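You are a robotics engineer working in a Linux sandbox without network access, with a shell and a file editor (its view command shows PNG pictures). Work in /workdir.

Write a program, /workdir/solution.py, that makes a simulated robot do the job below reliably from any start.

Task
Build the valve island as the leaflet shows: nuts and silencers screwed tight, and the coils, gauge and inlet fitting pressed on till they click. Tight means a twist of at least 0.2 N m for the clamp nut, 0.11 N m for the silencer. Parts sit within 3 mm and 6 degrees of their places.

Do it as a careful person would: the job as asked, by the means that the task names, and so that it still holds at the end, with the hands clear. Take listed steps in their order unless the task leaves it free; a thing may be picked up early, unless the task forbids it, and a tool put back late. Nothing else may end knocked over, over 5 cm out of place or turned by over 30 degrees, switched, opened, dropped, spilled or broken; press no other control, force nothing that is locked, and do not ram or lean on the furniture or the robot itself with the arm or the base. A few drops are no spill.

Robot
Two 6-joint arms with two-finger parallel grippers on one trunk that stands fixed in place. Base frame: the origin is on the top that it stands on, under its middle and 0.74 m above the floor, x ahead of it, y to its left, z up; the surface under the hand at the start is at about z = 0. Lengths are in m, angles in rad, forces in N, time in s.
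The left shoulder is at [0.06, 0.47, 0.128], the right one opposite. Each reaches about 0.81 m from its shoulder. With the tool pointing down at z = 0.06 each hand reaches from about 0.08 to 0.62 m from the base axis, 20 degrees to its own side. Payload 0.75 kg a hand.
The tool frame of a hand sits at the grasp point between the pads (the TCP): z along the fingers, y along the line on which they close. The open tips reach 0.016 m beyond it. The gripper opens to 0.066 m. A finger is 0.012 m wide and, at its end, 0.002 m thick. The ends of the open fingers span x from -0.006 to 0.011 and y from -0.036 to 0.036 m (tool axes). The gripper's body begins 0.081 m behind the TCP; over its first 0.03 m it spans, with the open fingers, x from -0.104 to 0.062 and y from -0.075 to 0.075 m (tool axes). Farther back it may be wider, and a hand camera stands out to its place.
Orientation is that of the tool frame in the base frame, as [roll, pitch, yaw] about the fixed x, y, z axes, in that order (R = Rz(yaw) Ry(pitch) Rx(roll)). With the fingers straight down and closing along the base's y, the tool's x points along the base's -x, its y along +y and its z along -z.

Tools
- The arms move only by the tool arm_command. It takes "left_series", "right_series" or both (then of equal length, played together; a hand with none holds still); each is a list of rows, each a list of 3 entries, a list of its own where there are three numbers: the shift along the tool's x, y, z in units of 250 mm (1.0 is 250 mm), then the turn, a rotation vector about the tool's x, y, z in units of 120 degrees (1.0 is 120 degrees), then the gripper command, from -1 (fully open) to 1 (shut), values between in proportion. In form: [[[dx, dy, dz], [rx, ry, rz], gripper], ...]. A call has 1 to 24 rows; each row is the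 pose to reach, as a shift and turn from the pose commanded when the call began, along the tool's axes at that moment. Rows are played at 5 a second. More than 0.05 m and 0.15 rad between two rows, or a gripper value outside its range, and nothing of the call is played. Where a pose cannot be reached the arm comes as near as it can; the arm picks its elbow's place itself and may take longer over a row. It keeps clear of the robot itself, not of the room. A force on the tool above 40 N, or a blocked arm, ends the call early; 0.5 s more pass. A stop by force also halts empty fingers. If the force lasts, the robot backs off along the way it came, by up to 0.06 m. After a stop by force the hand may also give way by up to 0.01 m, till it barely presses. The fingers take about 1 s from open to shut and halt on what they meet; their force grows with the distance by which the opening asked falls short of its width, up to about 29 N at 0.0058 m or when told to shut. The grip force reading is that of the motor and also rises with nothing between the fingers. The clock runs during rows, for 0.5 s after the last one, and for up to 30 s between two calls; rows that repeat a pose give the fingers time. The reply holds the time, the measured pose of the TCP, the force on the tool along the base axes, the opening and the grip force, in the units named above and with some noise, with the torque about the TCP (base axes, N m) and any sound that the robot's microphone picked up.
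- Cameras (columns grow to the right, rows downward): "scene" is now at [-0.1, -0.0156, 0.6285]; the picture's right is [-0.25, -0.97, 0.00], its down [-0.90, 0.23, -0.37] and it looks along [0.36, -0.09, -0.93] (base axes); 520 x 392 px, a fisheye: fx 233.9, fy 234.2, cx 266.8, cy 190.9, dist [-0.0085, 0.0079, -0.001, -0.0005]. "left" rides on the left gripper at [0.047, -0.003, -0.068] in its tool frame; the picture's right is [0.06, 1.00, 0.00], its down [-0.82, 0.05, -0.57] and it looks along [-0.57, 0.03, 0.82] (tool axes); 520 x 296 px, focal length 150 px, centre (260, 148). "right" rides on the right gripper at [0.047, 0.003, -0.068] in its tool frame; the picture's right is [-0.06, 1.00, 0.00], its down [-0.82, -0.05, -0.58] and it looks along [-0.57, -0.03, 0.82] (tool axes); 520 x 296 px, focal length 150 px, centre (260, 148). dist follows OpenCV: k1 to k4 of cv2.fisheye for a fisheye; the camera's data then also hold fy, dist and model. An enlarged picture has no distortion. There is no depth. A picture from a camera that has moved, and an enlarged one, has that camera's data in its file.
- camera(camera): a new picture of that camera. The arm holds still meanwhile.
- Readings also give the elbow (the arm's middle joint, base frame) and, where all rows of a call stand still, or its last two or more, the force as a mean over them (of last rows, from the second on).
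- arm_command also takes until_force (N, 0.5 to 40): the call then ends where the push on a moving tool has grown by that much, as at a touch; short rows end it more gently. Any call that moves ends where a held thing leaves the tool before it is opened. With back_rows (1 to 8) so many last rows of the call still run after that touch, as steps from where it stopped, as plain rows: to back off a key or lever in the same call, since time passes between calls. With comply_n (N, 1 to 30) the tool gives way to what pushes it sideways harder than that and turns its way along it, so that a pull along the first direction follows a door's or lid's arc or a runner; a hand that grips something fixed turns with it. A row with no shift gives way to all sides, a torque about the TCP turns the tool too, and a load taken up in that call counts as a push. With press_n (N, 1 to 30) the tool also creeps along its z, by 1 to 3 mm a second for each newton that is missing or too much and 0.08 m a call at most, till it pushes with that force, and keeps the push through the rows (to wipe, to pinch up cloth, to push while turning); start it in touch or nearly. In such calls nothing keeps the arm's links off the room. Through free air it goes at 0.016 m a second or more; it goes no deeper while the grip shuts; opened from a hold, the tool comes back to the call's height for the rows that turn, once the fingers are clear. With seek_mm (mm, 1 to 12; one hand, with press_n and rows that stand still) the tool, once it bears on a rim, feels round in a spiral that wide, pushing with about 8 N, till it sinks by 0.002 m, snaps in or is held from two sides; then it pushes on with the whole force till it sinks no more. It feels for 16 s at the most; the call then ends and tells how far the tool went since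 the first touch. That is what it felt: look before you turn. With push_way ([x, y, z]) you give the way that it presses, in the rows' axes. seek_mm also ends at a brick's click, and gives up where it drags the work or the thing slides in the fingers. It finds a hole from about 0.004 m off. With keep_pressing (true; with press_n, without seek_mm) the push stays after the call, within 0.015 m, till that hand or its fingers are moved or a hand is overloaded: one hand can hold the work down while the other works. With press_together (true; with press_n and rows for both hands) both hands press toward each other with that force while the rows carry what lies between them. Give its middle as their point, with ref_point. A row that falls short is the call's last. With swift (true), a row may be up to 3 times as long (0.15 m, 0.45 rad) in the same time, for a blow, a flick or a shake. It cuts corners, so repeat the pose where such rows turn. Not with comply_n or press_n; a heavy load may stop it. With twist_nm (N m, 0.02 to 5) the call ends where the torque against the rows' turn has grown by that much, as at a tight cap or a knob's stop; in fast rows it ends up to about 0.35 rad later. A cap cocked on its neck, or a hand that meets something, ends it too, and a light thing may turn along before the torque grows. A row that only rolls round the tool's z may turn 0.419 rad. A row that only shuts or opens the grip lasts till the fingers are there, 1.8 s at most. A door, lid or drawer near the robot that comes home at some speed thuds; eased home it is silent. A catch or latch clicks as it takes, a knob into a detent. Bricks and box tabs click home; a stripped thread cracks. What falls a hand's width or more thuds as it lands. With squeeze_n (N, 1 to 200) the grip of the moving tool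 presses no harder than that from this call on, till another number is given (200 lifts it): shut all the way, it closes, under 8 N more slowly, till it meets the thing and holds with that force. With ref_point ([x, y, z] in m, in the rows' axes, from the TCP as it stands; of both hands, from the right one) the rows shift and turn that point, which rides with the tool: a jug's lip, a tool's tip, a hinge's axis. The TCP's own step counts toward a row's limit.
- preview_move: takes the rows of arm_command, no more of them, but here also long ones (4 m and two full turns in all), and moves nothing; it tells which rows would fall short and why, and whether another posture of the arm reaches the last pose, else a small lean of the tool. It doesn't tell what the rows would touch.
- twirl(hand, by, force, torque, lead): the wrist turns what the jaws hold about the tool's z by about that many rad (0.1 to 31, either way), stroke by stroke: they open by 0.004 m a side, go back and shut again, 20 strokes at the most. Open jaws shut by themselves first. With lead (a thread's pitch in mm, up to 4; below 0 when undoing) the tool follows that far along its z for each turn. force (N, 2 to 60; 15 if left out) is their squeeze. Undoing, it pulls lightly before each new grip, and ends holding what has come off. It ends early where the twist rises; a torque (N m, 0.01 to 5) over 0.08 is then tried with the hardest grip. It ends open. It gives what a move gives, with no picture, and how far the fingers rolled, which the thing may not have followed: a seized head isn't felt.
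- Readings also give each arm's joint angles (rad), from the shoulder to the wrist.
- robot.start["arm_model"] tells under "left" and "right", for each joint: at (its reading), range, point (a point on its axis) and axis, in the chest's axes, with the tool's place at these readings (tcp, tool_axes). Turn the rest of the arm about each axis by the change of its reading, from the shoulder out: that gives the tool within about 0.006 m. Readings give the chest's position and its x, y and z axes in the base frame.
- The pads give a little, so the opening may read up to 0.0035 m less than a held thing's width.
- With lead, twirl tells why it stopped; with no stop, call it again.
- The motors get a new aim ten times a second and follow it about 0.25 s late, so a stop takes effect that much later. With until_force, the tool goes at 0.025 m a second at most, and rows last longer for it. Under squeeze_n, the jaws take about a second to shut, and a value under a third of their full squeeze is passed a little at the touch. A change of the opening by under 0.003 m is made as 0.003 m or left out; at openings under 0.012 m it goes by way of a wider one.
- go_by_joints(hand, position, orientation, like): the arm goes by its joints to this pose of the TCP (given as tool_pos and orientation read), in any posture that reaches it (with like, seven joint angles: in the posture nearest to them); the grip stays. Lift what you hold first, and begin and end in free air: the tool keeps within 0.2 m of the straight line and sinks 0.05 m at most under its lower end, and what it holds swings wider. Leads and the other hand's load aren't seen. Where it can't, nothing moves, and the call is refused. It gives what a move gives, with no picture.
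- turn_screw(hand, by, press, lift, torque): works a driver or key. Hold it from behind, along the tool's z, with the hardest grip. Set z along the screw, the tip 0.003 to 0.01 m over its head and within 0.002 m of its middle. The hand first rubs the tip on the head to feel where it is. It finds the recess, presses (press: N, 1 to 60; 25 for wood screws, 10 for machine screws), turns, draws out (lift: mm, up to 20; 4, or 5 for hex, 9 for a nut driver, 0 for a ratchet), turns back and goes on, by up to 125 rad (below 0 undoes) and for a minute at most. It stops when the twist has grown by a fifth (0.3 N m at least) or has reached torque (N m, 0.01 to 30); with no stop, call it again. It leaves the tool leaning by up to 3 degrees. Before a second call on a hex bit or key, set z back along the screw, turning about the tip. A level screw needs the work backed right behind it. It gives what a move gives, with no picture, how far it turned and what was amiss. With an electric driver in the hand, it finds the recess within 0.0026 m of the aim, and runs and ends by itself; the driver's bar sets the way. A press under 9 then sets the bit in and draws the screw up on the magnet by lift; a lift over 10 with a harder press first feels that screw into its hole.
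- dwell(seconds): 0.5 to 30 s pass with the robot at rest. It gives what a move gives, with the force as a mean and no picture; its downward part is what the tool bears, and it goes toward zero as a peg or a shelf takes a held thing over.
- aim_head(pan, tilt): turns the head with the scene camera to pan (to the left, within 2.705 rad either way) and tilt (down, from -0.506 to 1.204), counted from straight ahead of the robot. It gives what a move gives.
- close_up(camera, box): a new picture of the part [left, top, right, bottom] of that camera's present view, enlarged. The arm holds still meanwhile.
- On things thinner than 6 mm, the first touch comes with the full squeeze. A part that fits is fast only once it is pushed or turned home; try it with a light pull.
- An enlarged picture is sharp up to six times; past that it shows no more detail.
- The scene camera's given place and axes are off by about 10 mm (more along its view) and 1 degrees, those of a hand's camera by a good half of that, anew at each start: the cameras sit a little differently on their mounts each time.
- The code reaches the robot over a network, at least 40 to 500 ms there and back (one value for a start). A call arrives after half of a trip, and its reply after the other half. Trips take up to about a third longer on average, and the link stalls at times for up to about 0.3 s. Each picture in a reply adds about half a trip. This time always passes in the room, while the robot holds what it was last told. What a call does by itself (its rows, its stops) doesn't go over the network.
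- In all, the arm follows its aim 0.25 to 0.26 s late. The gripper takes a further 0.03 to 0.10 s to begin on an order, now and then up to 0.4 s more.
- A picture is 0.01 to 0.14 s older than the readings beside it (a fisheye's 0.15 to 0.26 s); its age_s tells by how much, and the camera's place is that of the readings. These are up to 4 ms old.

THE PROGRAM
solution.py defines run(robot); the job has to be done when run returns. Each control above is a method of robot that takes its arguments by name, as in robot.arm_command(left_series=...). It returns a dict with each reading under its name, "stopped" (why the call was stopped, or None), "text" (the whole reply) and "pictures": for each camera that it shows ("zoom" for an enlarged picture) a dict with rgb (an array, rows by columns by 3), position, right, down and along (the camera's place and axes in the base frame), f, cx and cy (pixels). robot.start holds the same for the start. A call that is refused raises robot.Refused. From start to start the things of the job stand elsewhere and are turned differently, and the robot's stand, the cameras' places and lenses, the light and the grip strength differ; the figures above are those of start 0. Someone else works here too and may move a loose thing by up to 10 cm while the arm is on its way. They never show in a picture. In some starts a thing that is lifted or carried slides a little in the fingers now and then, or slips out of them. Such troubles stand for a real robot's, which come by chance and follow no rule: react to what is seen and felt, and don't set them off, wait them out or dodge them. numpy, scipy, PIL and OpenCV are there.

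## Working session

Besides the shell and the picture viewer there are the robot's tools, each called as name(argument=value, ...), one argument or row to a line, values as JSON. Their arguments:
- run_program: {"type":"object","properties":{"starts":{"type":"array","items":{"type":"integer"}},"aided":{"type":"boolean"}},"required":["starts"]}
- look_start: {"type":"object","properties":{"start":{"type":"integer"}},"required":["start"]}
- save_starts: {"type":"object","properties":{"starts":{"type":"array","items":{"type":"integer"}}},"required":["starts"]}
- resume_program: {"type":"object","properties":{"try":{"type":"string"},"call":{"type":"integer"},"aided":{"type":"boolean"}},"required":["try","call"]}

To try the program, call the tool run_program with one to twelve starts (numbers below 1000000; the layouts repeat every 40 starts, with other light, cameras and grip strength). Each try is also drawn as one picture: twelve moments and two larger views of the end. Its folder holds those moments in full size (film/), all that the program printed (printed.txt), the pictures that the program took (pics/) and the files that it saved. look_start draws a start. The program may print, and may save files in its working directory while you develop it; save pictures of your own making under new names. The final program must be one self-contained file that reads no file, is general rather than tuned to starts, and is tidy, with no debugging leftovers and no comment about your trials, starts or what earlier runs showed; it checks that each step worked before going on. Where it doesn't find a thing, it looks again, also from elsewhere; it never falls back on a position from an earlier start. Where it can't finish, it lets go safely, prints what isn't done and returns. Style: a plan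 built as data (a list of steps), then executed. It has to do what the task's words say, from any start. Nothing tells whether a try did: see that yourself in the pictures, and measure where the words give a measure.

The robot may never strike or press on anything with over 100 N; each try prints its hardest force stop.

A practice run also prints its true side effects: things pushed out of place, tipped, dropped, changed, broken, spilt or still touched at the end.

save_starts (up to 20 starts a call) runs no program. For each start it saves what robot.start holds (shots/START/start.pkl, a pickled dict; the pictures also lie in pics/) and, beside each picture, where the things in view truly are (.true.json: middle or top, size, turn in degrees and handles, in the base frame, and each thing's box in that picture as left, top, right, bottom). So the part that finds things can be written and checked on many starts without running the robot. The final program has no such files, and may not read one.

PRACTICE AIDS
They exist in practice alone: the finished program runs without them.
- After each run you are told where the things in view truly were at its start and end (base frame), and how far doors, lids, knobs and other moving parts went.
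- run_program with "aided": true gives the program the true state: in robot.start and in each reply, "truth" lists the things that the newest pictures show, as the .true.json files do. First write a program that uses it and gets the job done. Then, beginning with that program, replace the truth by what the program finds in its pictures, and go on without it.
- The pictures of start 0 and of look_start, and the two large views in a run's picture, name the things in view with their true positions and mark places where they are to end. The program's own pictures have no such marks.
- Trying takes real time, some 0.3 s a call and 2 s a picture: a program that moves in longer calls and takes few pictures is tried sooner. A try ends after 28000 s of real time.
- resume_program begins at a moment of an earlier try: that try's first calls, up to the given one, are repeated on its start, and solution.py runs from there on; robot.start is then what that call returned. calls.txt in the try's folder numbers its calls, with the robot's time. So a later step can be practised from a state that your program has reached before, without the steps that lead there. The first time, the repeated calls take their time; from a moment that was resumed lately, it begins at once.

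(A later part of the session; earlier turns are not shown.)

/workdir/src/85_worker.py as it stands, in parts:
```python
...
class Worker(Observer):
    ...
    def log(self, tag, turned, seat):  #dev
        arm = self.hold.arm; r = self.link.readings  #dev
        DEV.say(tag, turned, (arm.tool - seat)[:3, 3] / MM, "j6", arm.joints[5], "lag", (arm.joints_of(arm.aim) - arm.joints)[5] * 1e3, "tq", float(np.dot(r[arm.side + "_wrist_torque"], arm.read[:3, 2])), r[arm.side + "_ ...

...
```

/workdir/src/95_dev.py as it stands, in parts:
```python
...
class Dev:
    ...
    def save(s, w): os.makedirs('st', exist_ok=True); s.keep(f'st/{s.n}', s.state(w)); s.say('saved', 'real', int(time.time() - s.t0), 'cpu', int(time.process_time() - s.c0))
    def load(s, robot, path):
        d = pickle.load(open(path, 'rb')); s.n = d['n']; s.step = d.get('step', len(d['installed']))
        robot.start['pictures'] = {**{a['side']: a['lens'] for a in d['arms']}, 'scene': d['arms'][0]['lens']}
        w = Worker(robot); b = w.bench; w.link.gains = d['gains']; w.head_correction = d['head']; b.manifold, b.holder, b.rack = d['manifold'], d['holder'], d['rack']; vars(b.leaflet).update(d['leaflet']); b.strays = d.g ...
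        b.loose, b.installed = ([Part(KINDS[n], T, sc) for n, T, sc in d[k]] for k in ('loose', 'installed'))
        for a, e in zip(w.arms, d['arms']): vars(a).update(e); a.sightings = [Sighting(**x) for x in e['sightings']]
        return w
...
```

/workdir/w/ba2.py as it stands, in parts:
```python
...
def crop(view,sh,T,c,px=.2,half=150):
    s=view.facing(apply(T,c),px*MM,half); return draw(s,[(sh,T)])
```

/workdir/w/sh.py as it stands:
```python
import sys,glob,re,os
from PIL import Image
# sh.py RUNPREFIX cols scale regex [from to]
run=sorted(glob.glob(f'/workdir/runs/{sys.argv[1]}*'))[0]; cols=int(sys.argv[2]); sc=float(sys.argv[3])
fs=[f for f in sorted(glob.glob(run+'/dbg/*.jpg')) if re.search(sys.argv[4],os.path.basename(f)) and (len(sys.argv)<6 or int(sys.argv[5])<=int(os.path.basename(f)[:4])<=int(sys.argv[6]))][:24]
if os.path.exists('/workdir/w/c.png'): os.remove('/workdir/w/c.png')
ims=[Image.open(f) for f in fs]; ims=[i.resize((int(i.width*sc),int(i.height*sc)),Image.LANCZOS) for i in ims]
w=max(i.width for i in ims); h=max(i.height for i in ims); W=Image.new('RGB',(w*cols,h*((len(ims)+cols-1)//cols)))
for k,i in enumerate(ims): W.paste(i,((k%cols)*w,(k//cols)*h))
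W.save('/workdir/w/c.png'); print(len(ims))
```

```bash
cd /workdir; grep "RESULT\|SETBACK\|saved\| > \|hop" runs/018_start1/log.txt | grep -v "legs 1" | cut -c1-200
```

```text
[216 459s] RESULT seal plate 0.92 [ 0.24  0.34 -0.76  0.2  -0.29  0.11]
[216 459s] saved real 116 cpu 1
[238 496s] RESULT seal plate 0.91 [ 0.16  0.51 -0.85  0.19  0.09  0.04]
[238 496s] saved real 144 cpu 2
[261 543s]    > arm_command {'press_n': 8, 'seek_mm': 4} the left tool went since the first touch: [-0.002, 0.004, -0.0178] | stopped in row 2 (left hand): it sank and bears again, or is held from two
[262 544s]    > arm_command {'until_force': 1} stopped in row 4 (left hand): the force on the tool changed by as much as was asked
[267 551s] RESULT seal plate 0.91 [ 0.18  0.04 -0.82 -1.55  1.22 -0.08]
[267 551s] saved real 202 cpu 3
[267 551s] hop seal plate left cost 9.91 legs 2 slant 0.0 checked 87 [244.12 187.98  14.53   0.49  -0.55  89.31] -> [130. -30.  -0.   0.   0. -30.]
[270 561s] hop seal plate left cost 9.91 legs 2 slant 0.0 checked 74 [240.55 188.53  14.91   1.18   0.14  89.26] -> [130. -30.  -0.   0.   0. -30.]
[300 622s] RESULT seal plate 0.92 [ 0.02  0.32 -0.91  0.94 -0.07 -0.26]
[300 622s] saved real 244 cpu 6
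[303 630s]    > arm_command {} right hand out of reach, approached as far as the arm can: row 4 (row 4: the arm would meet the robot's body; short by 0.01 m and 0.0 rad)
[305 633s]    > arm_command {} right hand out of reach, approached as far as the arm can: row 2 (row 2: the arm would meet the robot's body; short by 0.008 m and 0.0 rad)
[306 634s]    > arm_command {} right hand out of reach, approached as far as the arm can: row 1 (row 1: the arm would meet the robot's body; short by 0.003 m and 0.0 rad)
[306 634s] SETBACK the fingers did not get down beside the blue valve
[314 654s]    > arm_command {} left hand out of reach, approached as far as the arm can: row 4 (row 4: the arm would meet the robot's body; short by 0.004 m and 0.0 rad)
[315 655s]    > arm_command {} left hand out of reach, approached as far as the arm can: row 1 (row 1: the arm would meet the robot's body; short by 0.004 m and 0.0 rad)
[315 655s] SETBACK the fingers did not get down beside the blue valve
[340 697s] RESULT blue valve 0.82 [ 0.75  0.42 -1.81 -0.46  0.62  0.03]
[340 697s] saved real 291 cpu 8
[364 744s] RESULT red valve 0.85 [-0.27  0.98 -3.25 -0.3   0.38  0.15]
[364 744s] saved real 318 cpu 11
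[384 779s] RESULT blue valve 0.9 [ 0.28  1.26 -2.95 -0.14 -0.09 -0.14]
[384 779s] saved real 342 cpu 15
[407 838s]    > arm_command {'press_n': 8, 'seek_mm': 4} the right tool went since the first touch: [0.0071, -0.0078, -0.0008]
[408 839s]    > arm_command {'until_force': 1} stopped in row 2 (right hand): the force on the tool changed by as much as was asked
[425 865s] RESULT silver valve 0.81 [ 1.23 -1.05 -1.67 -2.31 -1.85  0.75]
[425 865s] saved real 404 cpu 17
[446 922s]    > arm_command {'press_n': 8, 'seek_mm': 4} the left tool went since the first touch: [-0.0027, -0.0007, -0.0006]
[447 924s]    > arm_command {'until_force': 1} stopped in row 3 (left hand): the force on the tool changed by as much as was asked
[463 964s]    > arm_command {'press_n': 8, 'seek_mm': 4} the left tool went since the first touch: [-0.0011, 0.0014, -0.0007]
[464 965s]    > arm_command {'until_force': 1} stopped in row 2 (left hand): the force on the tool changed by as much as was asked
[477 996s]    > arm_command {'press_n': 8, 'seek_mm': 4} the left tool went since the first touch: [-0.0109, 0.0011, -0.0007]
[478 998s]    > arm_command {'until_force': 1} stopped in row 4 (left hand): the force on the tool changed by as much as was asked
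[481 1002s] SETBACK the clamp bar does not go in
[494 1039s]    > arm_command {'press_n': 8, 'seek_mm': 4} the left tool went since the first touch: [0.0011, 0.0008, -0.0005]
[495 1040s]    > arm_command {'until_force': 1} stopped in row 3 (left hand): the force on the tool changed by as much as was asked
[507 1074s]    > arm_command {'press_n': 8, 'seek_mm': 4} the left tool went since the first touch: [0.0037, -0.0003, -0.0006]
[508 1075s]    > arm_command {'until_force': 1} stopped in row 2 (left hand): the force on the tool changed by as much as was asked
[524 1114s]    > arm_command {'press_n': 8, 'seek_mm': 4} the left tool went since the first touch: [-0.014, 0.0002, -0.0202] | stopped in row 2 (left hand): it sank and bears again, or is held from t
[525 1115s]    > arm_command {'until_force': 1} stopped in row 3 (left hand): the force on the tool changed by as much as was asked
[529 1124s]    > arm_command {'until_force': 12} stopped in row 8 (left hand): the force on the tool changed by as much as was asked
[533 1129s] RESULT clamp bar 0.57 [-27.73 -15.59  13.56  64.35   1.81  -1.15]
[533 1129s] saved real 597 cpu 27
[535 1135s] hop clamp nut left cost 13.12 legs 2 slant 30.0 checked 37 [147.    40.82   5.91  -4.77 -47.4   29.67] -> [120. 100.  -0.   0.   0. -60.]
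[537 1140s] hop clamp nut left cost 10.68 legs 2 slant 30.0 checked 18 [147.27  40.03   6.    -5.27 -47.75  30.49] -> [120. 100.  -0.   0.   0. -60.]
[597 1258s]    > arm_command {'twist_nm': 0.2} stopped in row 4 (left hand): the torque grew by the amount asked
[607 1269s] RESULT clamp nut 0.92 [-0.14 -0.17 -1.34  0.88  1.17  4.5 ]
[607 1269s] saved real 681 cpu 31
[668 1389s]    > arm_command {'twist_nm': 0.2} stopped in row 4 (right hand): the torque grew by the amount asked
[676 1398s] RESULT clamp nut 0.91 [ 0.69 -0.57 -0.63 -0.25  0.45  0.23]
[676 1398s] saved real 752 cpu 33
[693 1435s]    > arm_command {'until_force': 22} heard: snap | stopped in row 7 (right hand): the force on the tool changed by as much as was asked
[697 1440s] RESULT coil 0.84 [-2.49 -0.06 -4.75 -0.06  0.93  0.02]
[697 1440s] saved real 777 cpu 34
[697 1440s] hop coil right cost 10.12 legs 2 slant 15.0 checked 26 [ 487.61 -186.61    0.43   -0.62   -1.51   38.65] -> [  90. -100.   -0.    0.    0.   90.]
[700 1446s] hop coil right cost 10.56 legs 2 slant 30.0 checked 23 [ 489.68 -190.64    0.1    -0.31   -0.27   36.31] -> [160. -30.  -0.   0.   0.  60.]
[716 1480s] SETBACK the fingers did not get down beside the coil
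[723 1494s] SETBACK the fingers did not get down beside the coil
[748 1549s]    > arm_command {'until_force': 22} stopped in row 7 (right hand): the force on the tool passed its limit at 40 N (the readings are from after the stop)
[749 1552s]    > arm_command {'until_force': 30} stopped in row 9 (right hand): the force on the tool changed by as much as was asked
[750 1554s]    > arm_command {'until_force': 34} stopped in row 6 (right hand): the force on the tool changed by as much as was asked
[756 1561s] RESULT coil 0.84 [-2.32  0.29 -4.24  0.4   1.23 -6.86]
[756 1561s] saved real 857 cpu 38
[777 1601s]    > arm_command {'until_force': 22} heard: snap | stopped in row 6 (right hand): the force on the tool changed by as much as was asked
[781 1606s] RESULT coil 0.72 [-1.58 -0.27 -4.04 -1.24  0.09  1.22]
[781 1606s] saved real 887 cpu 40
[797 1638s]    > arm_command {'until_force': 22} heard: snap | stopped in row 5 (right hand): the force on the tool changed by as much as was asked
[801 1643s] RESULT coil 0.8 [-1.03  0.21 -5.25  0.11 -0.66 -1.63]
[801 1643s] saved real 915 cpu 43
[801 1643s] hop gauge right cost 9.76 legs 2 slant 0.0 checked 172 [ 378.27 -257.24    0.05    0.02   -0.79   10.6 ] -> [110. -50.  -0.   0.   0.  90.]
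[803 1651s] hop gauge right cost 9.8 legs 2 slant 0.0 checked 99 [ 377.12 -260.63    0.02   -0.02   -0.23  -14.54] -> [110. -50.  -0.   0.   0.  90.]
[833 1714s]    > arm_command {'press_n': 8, 'seek_mm': 4} the left tool went since the first touch: [0.0004, 0.0005, -0.0096] | stopped in row 2 (left hand): it sank and bears again, or is held from t
[834 1716s]    > arm_command {'until_force': 1} stopped in row 4 (left hand): the force on the tool changed by as much as was asked
[836 1718s]    > arm_command {'until_force': 22} heard: snap | stopped in row 5 (left hand): the force on the tool changed by as much as was asked
[840 1723s] RESULT gauge 0.86 [-0.68 -0.62 -1.57 -0.54 -0.04 -0.71]
[840 1723s] saved real 970 cpu 48
[840 1723s] hop inlet fitting right cost 9.32 legs 2 slant 45.0 checked 45 [ 502.06 -254.38    7.32  -91.12  -42.78   78.4 ] -> [ 238.01 -191.6    21.38    0.      0.    -75.98]
[844 1736s] hop inlet fitting right cost 9.24 legs 2 slant 45.0 checked 36 [ 499.81 -261.43    7.05  -92.48  -38.2    81.72] -> [ 238.01 -191.6    21.38    0.      0.    -75.98]
[883 1820s]    > arm_command {'press_n': 8, 'seek_mm': 4} the right tool went since the first touch: [-0.0004, -0.0014, -0.0108] | stopped in row 2 (right hand): it sank and bears again, or is held fr
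[884 1821s]    > arm_command {'until_force': 1} stopped in row 3 (right hand): the force on the tool changed by as much as was asked
[886 1824s]    > arm_command {'until_force': 22} heard: snap | stopped in row 4 (right hand): the force on the tool passed its limit at 46 N (the readings are from after the stop)
[890 1829s] RESULT inlet fitting 0.71 [-0.14 -1.17  4.27  0.04 -0.49  3.26]
[890 1829s] saved real 1052 cpu 60
```

```bash
cd /workdir; cat > w/lg.sh <<'E'
#!/bin/bash
# lg.sh RUN from to [exclude regex]
awk -v a=$2 -v b=$3 '{n=substr($1,2)+0; if(n>=a&&n<=b)print}' $(ls -d /workdir/runs/$1* | head -1)/log.txt | grep -v "${4:-zzzz}" | sed 's/  */ /g; s/\[ /[/g' | cut -c1-170
E
chmod +x w/lg.sh; w/lg.sh 018 425 464; w/lg.sh 018 524 533; python3 w/sh.py 018 3 0.8 "held|island|bar" 426 448
```

```text
[425 865s] island 0.76 1132.87 [2.19 -1.17 -0.84] [-0.57 -0.24 -0.27]
[425 865s] part silver valve 0.81 [1.4 -0.31 -0.97] low 34.37
[425 865s] RESULT silver valve 0.81 [1.23 -1.05 -1.67 -2.31 -1.85 0.75]
[425 865s] saved real 404 cpu 17
[425 865s] hop clamp bar left cost 0.75 legs 1 slant 0.0 checked 2 [402.15 132.82 1.45 -0.38 -1.29 76.32] -> [245.45 -54.21 70.38 0. 0. 89.02]
[429 877s] part clamp bar 0.94 [-0.01 9.4 -0.3 ] low -2.32
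[429 877s] hop clamp bar left cost 0.78 legs 1 slant 0.0 checked 2 [402.1 142. 3.46 -2.21 0.77 76.14] -> [245.45 -54.21 70.38 0. 0. 89.02]
[431 881s] at grasp [0.94 -0.03 -0.31 0.26 -0.07 -0.05]
[432 883s] gripped 17.5 18.0 33.3
[435 888s] held 0.71 [0.04 -0.03 0.47] [0.48 -0.04 -0.67]
[435 888s] island 0.73 961.57 [-0.29 0.27 -1.46] [-0.27 0.22 -0.08]
[435 888s] off [1.7 -1.65 35.37 0.33 -1.05 0.8 ]
[440 898s] settled 4 [-0.32 0.28 24.94 -0.02 0.18 0.12]
[441 898s] held 0.72 [0.31 -0.05 -0.84] [0.06 -0.18 0.21]
[441 898s] island 0.73 972.74 [0.47 0.27 -0.88] [-0.45 0.7 0.07]
[441 898s] off [0.3 0.98 25.25 -0.49 0.06 -0.25]
[443 901s] settled 2 [-0.53 -0.22 25.91 -0.12 0.56 0.01]
[444 904s] lowered to 17.0 [-0.66 -0.06 24.21 -0.12 0.67 0.03] [0.3, 1.2, 10.7]
[445 905s] lowered to 14.0 [-1.21 -0.32 24.37 -0.11 0.85 0.09] [-0.6, 1.4, 14.5]
[446 922s] > arm_command {'press_n': 8, 'seek_mm': 4} the left tool went since the first touch: [-0.0027, -0.0007, -0.0006]
[447 924s] > arm_command {'until_force': 1} stopped in row 3 (left hand): the force on the tool changed by as much as was asked
[447 924s] pushed 1 [1.7, -6.2, 5.0] [244.67 -16.92 109.02]
[448 926s] lowered to 14.0 [-2.12 1.7 23.67 -0.06 0.77 0.72] [0.1, -1.5, 16.9]
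[450 928s] held 0.72 [0.04 0.08 0.27] [0.55 -0.32 0.17]
[450 928s] island 0.74 940.35 [0.23 0.06 -1.25] [-0.24 0.62 -0. ]
[450 928s] off [1.94 -0.16 34.74 0.77 -0. -0.1 ]
[455 937s] settled 4 [0.27 -0.77 22.69 -0.08 -0.33 0.28]
[456 937s] held 0.71 [-0.02 -0.13 -1.06] [0.36 -1.16 0.1 ]
[456 937s] island 0.72 944.5 [0.29 0.45 -1.26] [-0.37 0.42 0.08]
[456 937s] off [-0.15 -1.12 24.38 0.44 0.68 0.08]
[460 943s] settled 4 [-0.48 -0.46 24.65 -0.13 0.67 -0. ]
[461 945s] lowered to 17.0 [-0.34 -0.37 24.63 -0.52 0.58 -0.09] [1.9, -1.2, 15.8]
[462 947s] lowered to 14.0 [-0.43 -0.43 24.79 -0.51 0.86 -0.01] [2.0, 0.2, 16.4]
[463 964s] > arm_command {'press_n': 8, 'seek_mm': 4} the left tool went since the first touch: [-0.0011, 0.0014, -0.0007]
[464 965s] > arm_command {'until_force': 1} stopped in row 2 (left hand): the force on the tool changed by as much as was asked
[464 965s] pushed 1 [-3.5, 7.7, -3.6] [245.37 -13.21 108.5 ]
[524 1114s] > arm_command {'press_n': 8, 'seek_mm': 4} the left tool went since the first touch: [-0.014, 0.0002, -0.0202] | stopped in row 2 (left hand): it sank and bea
[525 1115s] > arm_command {'until_force': 1} stopped in row 3 (left hand): the force on the tool changed by as much as was asked
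[525 1115s] pushed 1 [1.2, -5.9, 3.8] [231.24 -15.48 85.69]
[526 1117s] lowered to -1.5 [-2. 10.26 5.42 0.32 0.39 1.7 ] [-8.4, 13.3, 9.4]
[527 1119s] lowered to -4.0 [-2.33 10.4 5.52 0.31 0.51 1.48] [-5.7, 2.5, 18.4]
[528 1122s] lowered to -7.0 [-2.78 10.72 6.07 0.2 0.69 1.42] [-6.5, 6.2, 18.0]
[529 1124s] > arm_command {'until_force': 12} stopped in row 8 (left hand): the force on the tool changed by as much as was asked
[529 1124s] pushed 12 [-0.2, 0.9, 2.8] [234.71 -20.16 81.52]
[533 1129s] island 0.72 1498.45 [-0.29 -0.12 -1.26] [-0.16 -0.14 0.02]
[533 1129s] part clamp bar 0.57 [-9.57 32.27 9.08] low 71.09
[533 1129s] RESULT clamp bar 0.57 [-27.73 -15.59 13.56 64.35 1.81 -1.15]
[533 1129s] saved real 597 cpu 27
[533 1129s] hop clamp nut left cost 0.3 legs 1 slant 0.0 checked 3 [155.45 39.56 0.06 0.13 -0.42 21.34] -> [247.02 37.78 80.38 0. 0. 119.02]
5
```

View /workdir/w/c.png

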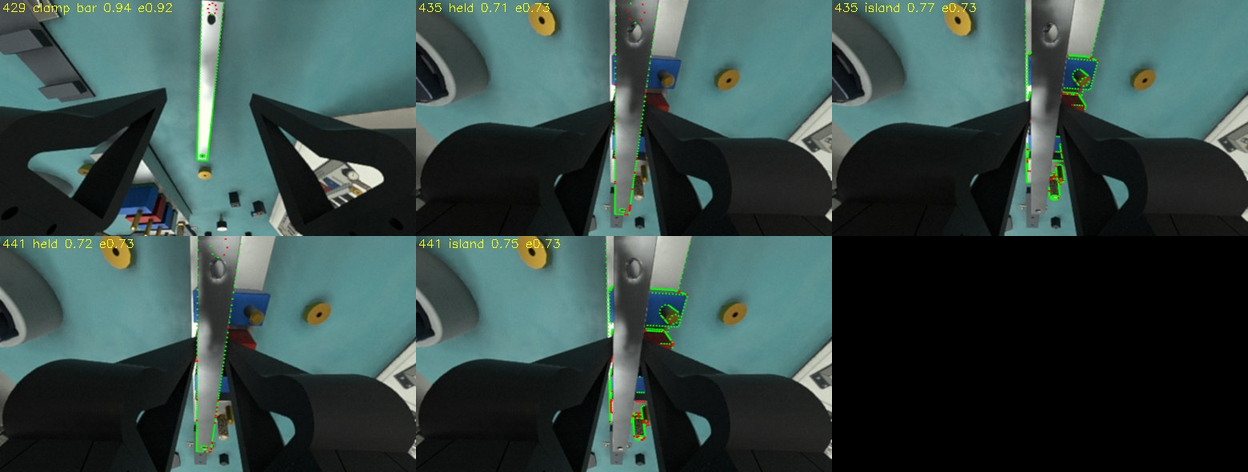

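```bash
cd /workdir/w; export OMP_NUM_THREADS=1 OPENBLAS_NUM_THREADS=1; python3 - <<'E'
from PIL import Image
import glob
a=Image.open(glob.glob('/workdir/runs/018_start1/dbg/0429*')[0]).crop((200,0,320,296)).resize((360,888),Image.LANCZOS)
b=Image.open(glob.glob('/workdir/runs/018_start1/dbg/0441*held*')[0]).crop((200,0,320,296)).resize((360,888),Image.LANCZOS)
c=Image.open(glob.glob('/workdir/runs/015_start1/dbg/*survey*')[0]).crop((500,300,780,440)).resize((840,420),Image.LANCZOS).rotate(90,expand=True)
W=Image.new('RGB',(1140,888)); W.paste(a,(0,0)); W.paste(b,(360,0)); W.paste(c,(720,0)); W.save('c.png')
E
python3 - <<'E'
import json
d=json.load(open('/workdir/shots/1/pics/000_scene.true.json'))
print([x for x in (d if isinstance(d,list) else d.get('things',d)) if 'bar' in str(x)][:1])
E
```

```text
[{'name': 'clamp bar', 'centre': [0.39, 0.14, 0.005], 'size': [0.208, 0.018, 0.01], 'yaw': 77.0, 'tilt': 0, 'foot_top_z': [0.0, 0.01], 'box': [193, 112, 253, 132]}]
```

View /workdir/w/c.png

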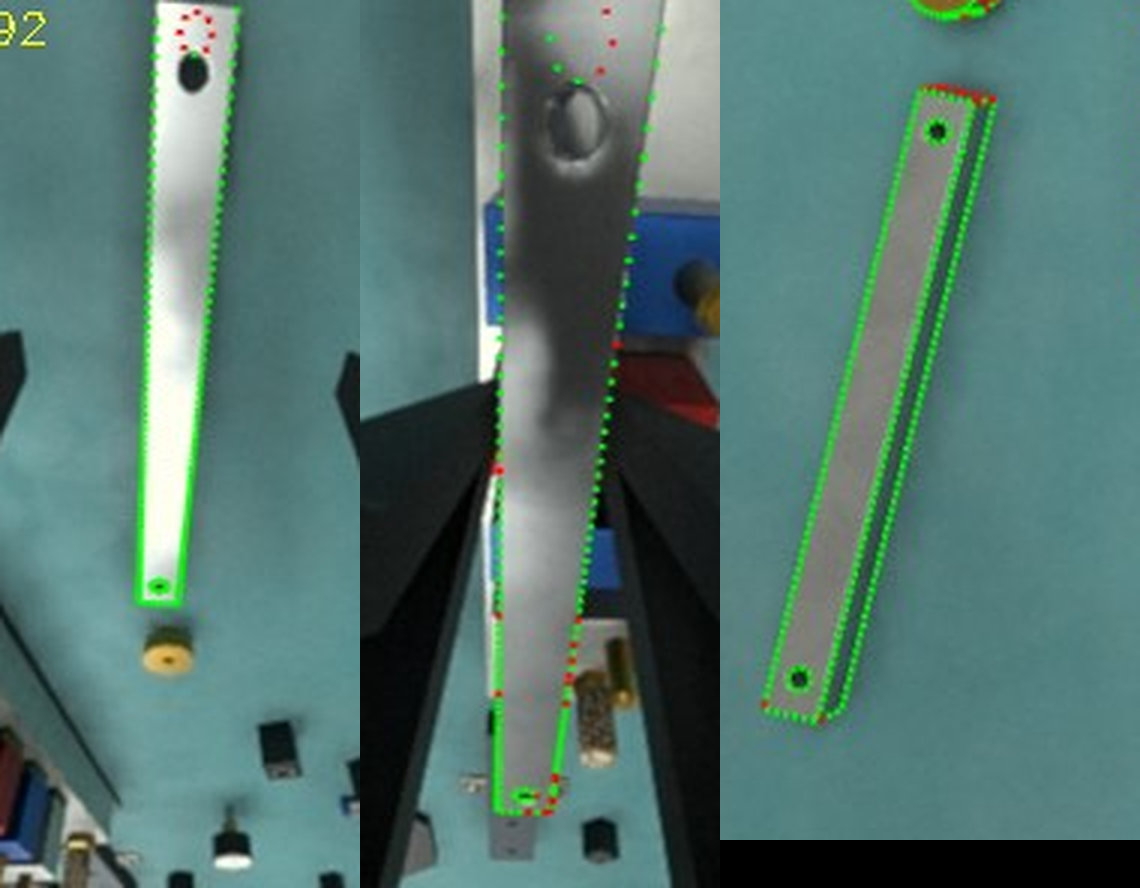

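```bash
cd /workdir; python3 - <<'E'
import json,glob
S={}
for f in glob.glob('/workdir/shots/*/pics/*.true.json'):
    d=json.load(open(f))
    for x in (d if isinstance(d,list) else d.get('things',d)):
        if x.get('tilt') in (0,180): S.setdefault(x['name'],set()).add(tuple(x['size']))
for k,v in S.items(): print(k,v)
E
w/lg.sh 018 677 756 "island"; python3 w/sh.py 018 3 0.8 "coil|held" 677 756
```

```text
clamp bar {(0.208, 0.018, 0.01)}
seal plate {(0.024, 0.056, 0.006)}
blue valve {(0.024, 0.058, 0.055)}
red valve {(0.024, 0.058, 0.055)}
silver valve {(0.024, 0.058, 0.055)}
solenoid coil {(0.023, 0.023, 0.026)}
clamp nut {(0.026, 0.026, 0.015)}
[679 1408s] part coil 0.9 [1.85 -2.83 -4.28] low -4.26
[679 1408s] hop coil right cost 0.48 legs 1 slant 0.0 checked 2 [427.39 -126.94 0.18 0.35 0.57 8.76] -> [275.47 5.29 70.38 0. 0. 89.02]
[682 1414s] at grasp [0.54 -1.58 0.78 0.27 -0.11 -0.01]
[683 1416s] gripped 22.0 23.0 33.8
[686 1422s] held 0.74 [-0.04 -0.1 1.1 ] [-0.67 3.62 -1.08]
[686 1422s] off [-2.6 3.09 41.03 0.5 4.54 1.32]
[687 1426s] settled 0 [-0.16 -0.09 23.8 0.08 0.07 0.05]
[688 1426s] held 0.75 [-0.03 -0.02 0.06] [0.14 0.02 0.35]
[688 1426s] off [-0.38 0.17 23.3 0. 0.49 -0.36]
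[689 1428s] settled 1 [0.55 0.07 23.84 0.34 0.17 -0.28]
[690 1429s] lowered to 18.0 [1.13 -0.52 21.44 0.21 -0.13 0.02] [3.6, 8.7, 0.0]
[691 1431s] lowered to 15.0 [1.46 -0.35 17.71 -0.03 -0.35 0. ] [3.7, 9.5, 1.7]
[692 1433s] lowered to -1.0 [1.08 -0.97 2.58 -0.35 -0.62 -0.06] [0.0, 1.7, 1.6]
[693 1435s] > arm_command {'until_force': 22} heard: snap | stopped in row 7 (right hand): the force on the tool changed by as much as was asked
[693 1435s] pushed 22 [-2.1, -4.9, -1.2] [276.29 5.97 88.8 ]
[697 1440s] part coil 0.84 [-0.17 -0.08 -2.84] low 63.39
[697 1440s] RESULT coil 0.84 [-2.49 -0.06 -4.75 -0.06 0.93 0.02]
[697 1440s] saved real 777 cpu 34
[697 1440s] hop coil right cost 10.12 legs 2 slant 15.0 checked 26 [487.61 -186.61 0.43 -0.62 -1.51 38.65] -> [90. -100. -0. 0. 0. 90.]
[700 1446s] part coil 0.93 [2.35 -4. -3.54] low -3.22
[700 1446s] hop coil right cost 10.56 legs 2 slant 30.0 checked 23 [489.68 -190.64 0.1 -0.31 -0.27 36.31] -> [160. -30. -0. 0. 0. 60.]
[702 1452s] at grasp [-2.93 -0.42 -1.17 0.21 -0.37 -0.3 ]
[703 1453s] at grasp [-1.14 1.98 -0.39 -0.55 -0.37 -0.06]
[704 1454s] gripped 21.8 23.0 33.1
[707 1460s] held 0.78 [-2.48 -0.1 -2.13] [-0.02 1.7 0.27]
[708 1465s] lowered to -2.5 [1.28 -1.7 -1.01 -0.06 -0.28 -0.29] [1.3, 0.9, 2.5]
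[710 1468s] hop coil right cost 0.08 legs 1 slant 0.0 checked 2 [162.12 -29.74 -1.01 0.1 -0.28 59.71] -> [274.79 -34.7 70.38 0. 0. 89.02]
[712 1472s] part coil 0.89 [-0.74 -0.77 -4.12] low -5.28
[712 1472s] hop coil right cost 0.11 legs 1 slant 0.0 checked 2 [161.39 -30.67 -0.93 -0.58 0.02 59.78] -> [274.79 -34.7 70.38 0. 0. 89.02]
[715 1478s] at grasp [-1.32 0. -8.49 -0.1 -0.61 -0.65]
[716 1480s] at grasp [-1.92 0.62 -8.63 -0.38 -0.79 -0.76]
[716 1480s] SETBACK the fingers did not get down beside the coil
[717 1482s] hop coil right cost 0.43 legs 1 slant 0.0 checked 5 [161.39 -30.67 -0.93 -0.58 0.02 59.78] -> [274.79 -34.7 70.38 0. 0. 179.02]
[720 1488s] part coil 0.84 [0.91 -1.57 -3.12] low -4.29
[720 1488s] hop coil right cost 0.54 legs 1 slant 0.0 checked 3 [162.06 -32.16 -0.85 0.31 0.84 60.19] -> [274.79 -34.7 70.38 0. 0. 179.02]
[722 1493s] at grasp [-0.33 1.66 -7.03 -0.38 0.1 -0.33]
[723 1494s] at grasp [-0.16 2.11 -7.11 -0.9 0.15 -0.26]
[723 1494s] SETBACK the fingers did not get down beside the coil
[724 1497s] hop coil right cost 0.67 legs 1 slant 0.0 checked 11 [162.06 -32.16 -0.85 0.31 0.84 60.19] -> [274.79 -34.7 70.38 -0. -0. -90.98]
[729 1512s] part coil 0.89 [-1.37 -0.83 -4.65] low -5.75
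[729 1512s] hop coil right cost 0.59 legs 1 slant 0.0 checked 2 [160.91 -32.74 -0.83 0.8 -0.65 60.05] -> [274.79 -34.7 70.38 -0. -0. -90.98]
[732 1518s] at grasp [2.69 0.7 -1.54 -0.17 0.26 0.51]
[733 1519s] at grasp [2.21 0.88 -1.15 -0.11 0.39 0.23]
[734 1521s] gripped 21.8 23.0 32.8
[738 1531s] held 0.73 [2.84 -0.11 -3.24] [0.35 -0.56 0.65]
[738 1531s] off [2.21 -1.73 38.08 -0.09 -0.12 -0.53]
[743 1541s] settled 4 [-0.55 -0.49 24.69 -0.13 0.1 0.1 ]
[744 1541s] held 0.74 [-0.33 -0.06 0.75] [-0.61 0.49 0.26]
[744 1541s] off [0.24 -0.51 25.82 -0.91 -0.61 -0.15]
[745 1544s] settled 1 [0.22 -0.37 23.18 -0.09 -0.28 -0. ]
[746 1546s] lowered to 18.0 [-0.74 0.47 18.37 0.1 0.24 -0.02] [0.4, 1.6, 2.0]
[747 1548s] lowered to -1.0 [-4.87 1.32 16.94 1.05 2.24 -0.06] [-1.0, 0.5, 21.7]
[748 1549s] > arm_command {'until_force': 22} stopped in row 7 (right hand): the force on the tool passed its limit at 40 N (the readings are from after the stop)
[748 1549s] pushed 22 [-1.9, -4.1, -4.2] [275.51 -32.14 97.67]
[749 1552s] > arm_command {'until_force': 30} stopped in row 9 (right hand): the force on the tool changed by as much as was asked
[749 1552s] pushed 30 [-2.2, -8.5, -1.2] [275.89 -30.71 88.76]
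[750 1554s] > arm_command {'until_force': 34} stopped in row 6 (right hand): the force on the tool changed by as much as was asked
[750 1554s] pushed 34 [-1.5, -5.2, -2.2] [275.59 -31.81 86.96]
[751 1556s] pulled 2.49 [2.0, 3.2, -2.4]
[756 1561s] part coil 0.84 [-0.51 -2.17 -4.75] low 63.97
[756 1561s] RESULT coil 0.84 [-2.32 0.29 -4.24 0.4 1.23 -6.86]
[756 1561s] saved real 857 cpu 38
[756 1561s] hop coil right cost 0.17 legs 1 slant 0.0 checked 2 [305.17 -434.98 0.27 -0.93 -0.7 43.75] -> [274.1 -74.7 70.38 0. 0. 179.02]
12
```

View /workdir/w/c.png

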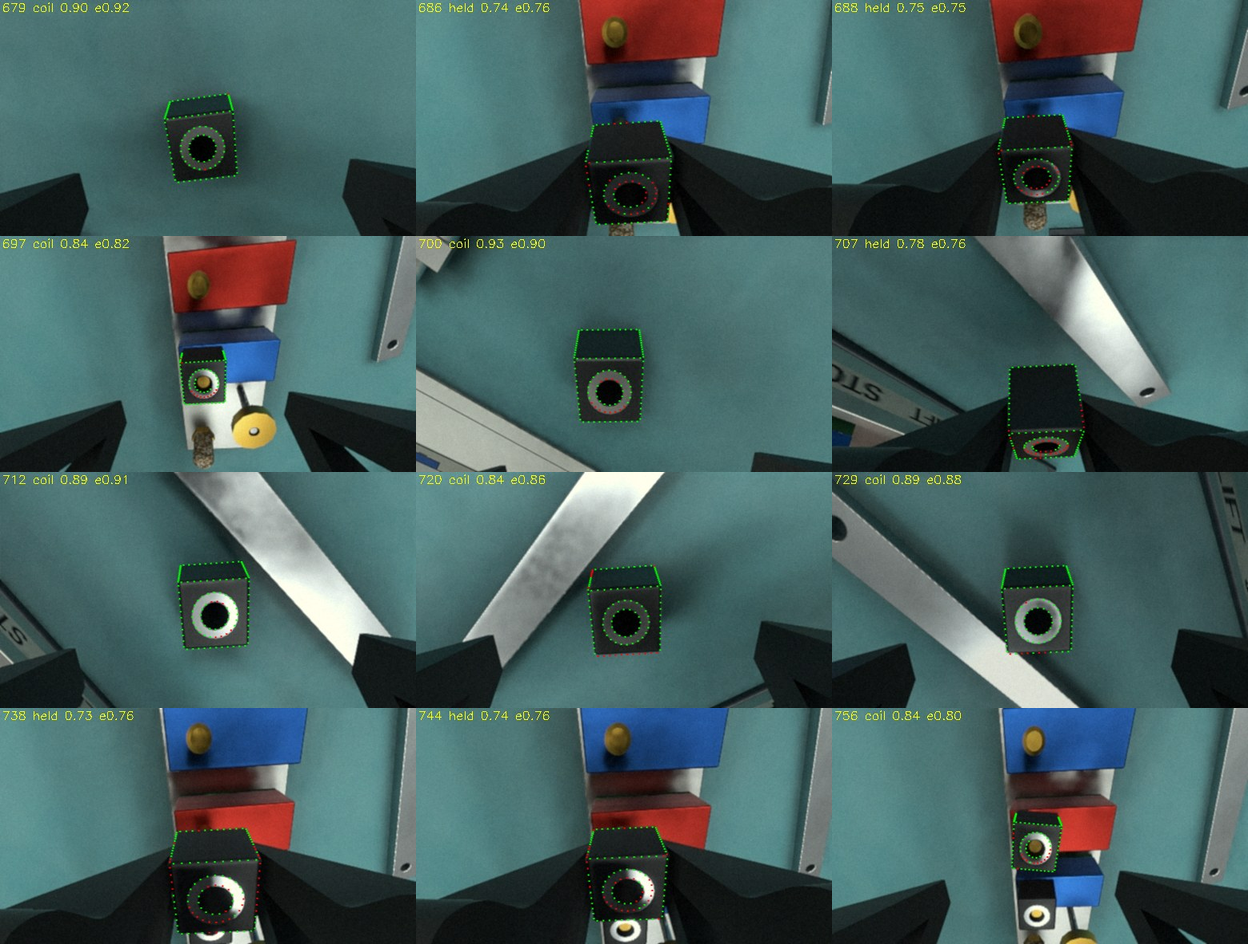

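```bash
cd /workdir; w/lg.sh 018 247 266 "hop";  echo; w/lg.sh 018 390 424 "hop"; echo; w/lg.sh 018 820 890 "hop\|island"
```

```text
[249 519s] held 0.87 [-0.25 -0.27 2.26] [0.11 -1.99 0.12]
[249 519s] island 0.84 716.99 [1.3 -0.04 -2.02] [0.36 0.16 0.05]
[249 519s] off [-0.96 -0.65 29.08 -1.65 0.5 -0.43]
[253 526s] settled 3 [0.33 -0.1 20.67 -0.06 -0.23 -0.13]
[254 526s] held 0.89 [-0.1 0.05 -0.06] [0.43 0.55 0.1 ]
[254 526s] island 0.83 659.94 [1.47 -0.15 -1.71] [0.42 0.56 0.12]
[254 526s] off [0.59 0.96 20.86 1.02 0.24 -0.19]
[258 532s] settled 4 [0.16 -1.01 20.34 -0.18 -0.38 0.27]
[259 535s] lowered to 11.3 [2.55 -0.26 18.59 0.19 -0.95 0.14] [0.1, -2.1, 6.6]
[260 537s] lowered to 8.3 [3.01 0.23 18.34 0.47 -1.09 -0.11] [0.0, -6.9, 11.9]
[261 543s] > arm_command {'press_n': 8, 'seek_mm': 4} the left tool went since the first touch: [-0.002, 0.004, -0.0178] | stopped in row 2 (left hand): it sank and bears
[262 544s] > arm_command {'until_force': 1} stopped in row 4 (left hand): the force on the tool changed by as much as was asked
[262 544s] pushed 1 [1.3, -2.7, 1.6] [251.38 -73.95 49.77]
[263 546s] lowered to -1.5 [-0.32 -1.18 0.5 -0.03 0.2 -0.16] [-2.5, 9.5, 3.9]

[390 794s] at grasp [1.66 1.13 -1.8 -0.03 0.24 -0.25]
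[391 795s] at grasp [-3.05 1.9 1.59 -0.28 -0.36 0.42]
[392 797s] gripped 57.6 58.0 32.6
[394 802s] held 0.81 [1.18 -0.26 -1.17] [-0.61 -0.61 0.38]
[394 802s] island 0.91 335.12 [2.14 -1.19 -1.05] [-0.4 -0.5 -0.35]
[394 802s] off [1.38 -2.21 33.38 -0.44 -0.01 -0.56]
[399 811s] settled 4 [-0.61 0.01 11.82 0.16 0.18 0.01]
[400 811s] held 0.82 [0.03 0.14 -0.4 ] [0.12 -0.33 0. ]
[400 811s] island 0.93 492.73 [1.99 -1.7 -1.47] [-0.62 -0.46 -0.32]
[400 811s] off [0.52 1.16 12.59 0.26 0.08 -0.03]
[404 817s] settled 4 [-0.08 0.49 12.1 0.11 0.19 0.02]
[405 819s] lowered to 5.3 [-2.76 1.06 11.94 0.05 0.96 -0.62] [-0.7, -3.8, 11.1]
[406 821s] lowered to 2.3 [-4.44 1.82 11.76 0.21 1.64 -0.8 ] [-0.4, -2.6, 12.9]
[407 838s] > arm_command {'press_n': 8, 'seek_mm': 4} the right tool went since the first touch: [0.0071, -0.0078, -0.0008]
[408 839s] > arm_command {'until_force': 1} stopped in row 2 (right hand): the force on the tool changed by as much as was asked
[408 839s] pushed 1 [-0.1, -0.9, -0.4] [268.79 -126.69 67.13]
[409 841s] lowered to 2.3 [0.25 10.05 10.91 0.91 1.08 -1.14] [-0.6, -7.3, 13.8]
[411 844s] held 0.82 [0.1 0.06 -0.48] [0.27 -1.74 -0.01]
[411 844s] island 0.93 499.56 [2.1 -1.49 -1.65] [-0.62 -0.4 -0.29]
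[411 844s] off [4.36 0.63 24.69 -0.2 -2. -0.17]
[414 851s] settled 2 [-0.06 0.57 11.58 -0.06 0.06 0.09]
[415 851s] held 0.86 [0.18 -0.09 -0.06] [0.12 0.17 0.32]
[415 851s] island 0.9 488.6 [2.04 -1.64 -1.52] [-0.68 -0.5 -0.35]
[415 851s] off [0.68 1.3 11.59 -0.35 0.33 -0.11]
[419 857s] settled 4 [0.29 1.17 12.8 -0.11 0.05 -0.25]
[420 859s] lowered to 5.3 [0.49 -1.07 4.31 -0.18 -0.27 -0.07] [0.5, 0.6, 1.0]
[421 861s] lowered to -1.5 [-0.34 -1.27 -0.03 -0.41 0. -0.19] [-0.8, -2.5, 9.0]

[821 1693s] at grasp [-0.44 0.33 -1.91 -0.21 -0.09 0.2 ]
[822 1694s] at grasp [-0.2 -1.36 -0.17 0.19 -0.07 0.05]
[823 1696s] gripped 30.6 32.0 33.3
[825 1700s] held 0.81 [-0.51 -0. -0.8 ] [-0.2 -0.28 -2.71]
[825 1700s] off [-1.43 -2.01 33.69 0.48 -0.16 1.09]
[829 1707s] settled 3 [-0.26 0.5 14.19 0.07 0.15 0.08]
[830 1707s] held 0.8 [0.28 0.01 -0.4 ] [-0.16 -0.36 6.03]
[830 1707s] off [-0.35 0.14 13.6 -0.42 0.58 -0.06]
[830 1707s] settled 0 [-0.35 0.14 13.6 -0.42 0.58 -0.06]
[831 1709s] lowered to 7.0 [-0.41 0.88 10.01 0.04 0.23 -0.12] [-0.7, 0.5, 9.9]
[832 1711s] lowered to 4.0 [-0.44 0.64 9.83 0.15 0.22 -0.06] [-1.1, 3.7, 15.4]
[833 1714s] > arm_command {'press_n': 8, 'seek_mm': 4} the left tool went since the first touch: [0.0004, 0.0005, -0.0096] | stopped in row 2 (left hand): it sank and bea
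[834 1716s] > arm_command {'until_force': 1} stopped in row 4 (left hand): the force on the tool changed by as much as was asked
[834 1716s] pushed 1 [0.4, 0.9, 1.9] [241.35 83.85 57.37]
[835 1717s] lowered to -1.0 [-0.76 0.13 0.18 -0.05 0.25 -0.17] [-2.5, 7.0, 6.1]
[836 1718s] > arm_command {'until_force': 22} heard: snap | stopped in row 5 (left hand): the force on the tool changed by as much as was asked
[836 1718s] pushed 22 [-1.0, 1.9, -5.6] [241.2 83.77 56.2 ]
[840 1723s] part gauge 0.86 [0.31 -0.37 -1.02] low 18.17
[840 1723s] RESULT gauge 0.86 [-0.68 -0.62 -1.57 -0.54 -0.04 -0.71]
[840 1723s] saved real 970 cpu 48
[844 1736s] part inlet fitting 0.83 [-2.18 -6.79 -0.43] low -0.55
[847 1744s] at grasp [-1.66 0.11 -0.15 -0.16 -0.18 0.29]
[848 1745s] at grasp [-0.41 -0.34 0.13 -0.16 -0.01 0.01]
[849 1746s] gripped 13.8 14.0 32.4
[852 1755s] held 0.8 [-0.08 -0.29 -0.39] [-0.82 1.11 1.3 ]
[852 1755s] off [-0.2 3.91 34.36 2.72 -0.17 -0. ]
[857 1765s] settled 4 [0.13 0.53 13.85 0.15 0.3 0.04]
[858 1765s] held 0.79 [-0.02 -0.16 -0.16] [-0.55 -0.03 1.08]
[858 1765s] off [1.54 -0.19 13.4 0.39 0.45 -0. ]
[862 1773s] settled 4 [-0.91 -0.27 12.52 0.15 0.75 0.26]
[863 1774s] lowered to 6.0 [-1.09 -0.22 6.52 0.05 -0.15 0.46] [-0.7, -2.2, 2.1]
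[867 1783s] part inlet fitting 0.76 [0.59 -0.42 2.04] low 27.36
[869 1788s] at grasp [-0.16 0.63 0.42 -0.1 0.17 -0.29]
[870 1789s] gripped 13.7 14.0 33.1
[872 1793s] held 0.79 [-1.08 -0.03 2.85] [-0.44 -0.12 -1.07]
[872 1793s] off [-0.85 0.75 28.25 -0.59 -0.35 0.91]
[877 1802s] settled 4 [-1.14 -0.8 14.43 0.07 0.18 0.19]
[878 1802s] held 0.79 [-0.91 -0.1 1.15] [1.32 -3.59 0.13]
[878 1802s] off [-2.28 0.64 13.4 3.02 2.75 0.14]
[880 1808s] settled 2 [0.18 -0.3 14.3 -0.05 0.25 -0.04]
[881 1810s] lowered to 6.0 [-0.8 1.69 13.07 0.41 0.22 -0.04] [-2.9, -4.1, 17.3]
[882 1812s] lowered to 3.0 [-2.05 2.29 12.37 0.74 0.42 0.13] [-1.5, -3.3, 23.1]
[883 1820s] > arm_command {'press_n': 8, 'seek_mm': 4} the right tool went since the first touch: [-0.0004, -0.0014, -0.0108] | stopped in row 2 (right hand): it sank and
[884 1821s] > arm_command {'until_force': 1} stopped in row 3 (right hand): the force on the tool changed by as much as was asked
[884 1821s] pushed 1 [0.4, -0.2, 3.5] [237.49 -192.54 58.35]
[885 1823s] lowered to -1.0 [-1.09 1.06 1.38 0.3 0.17 -0.14] [-0.8, -1.6, 10.7]
[886 1824s] > arm_command {'until_force': 22} heard: snap | stopped in row 4 (right hand): the force on the tool passed its limit at 46 N (the readings are from after the
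[886 1824s] pushed 22 [0.0, 0.4, 1.1] [236.86 -193.17 56.91]
[890 1829s] part inlet fitting 0.71 [-0.49 -1.71 3.83] low 24.1
[890 1829s] RESULT inlet fitting 0.71 [-0.14 -1.17 4.27 0.04 -0.49 3.26]
[890 1829s] saved real 1052 cpu 60
```

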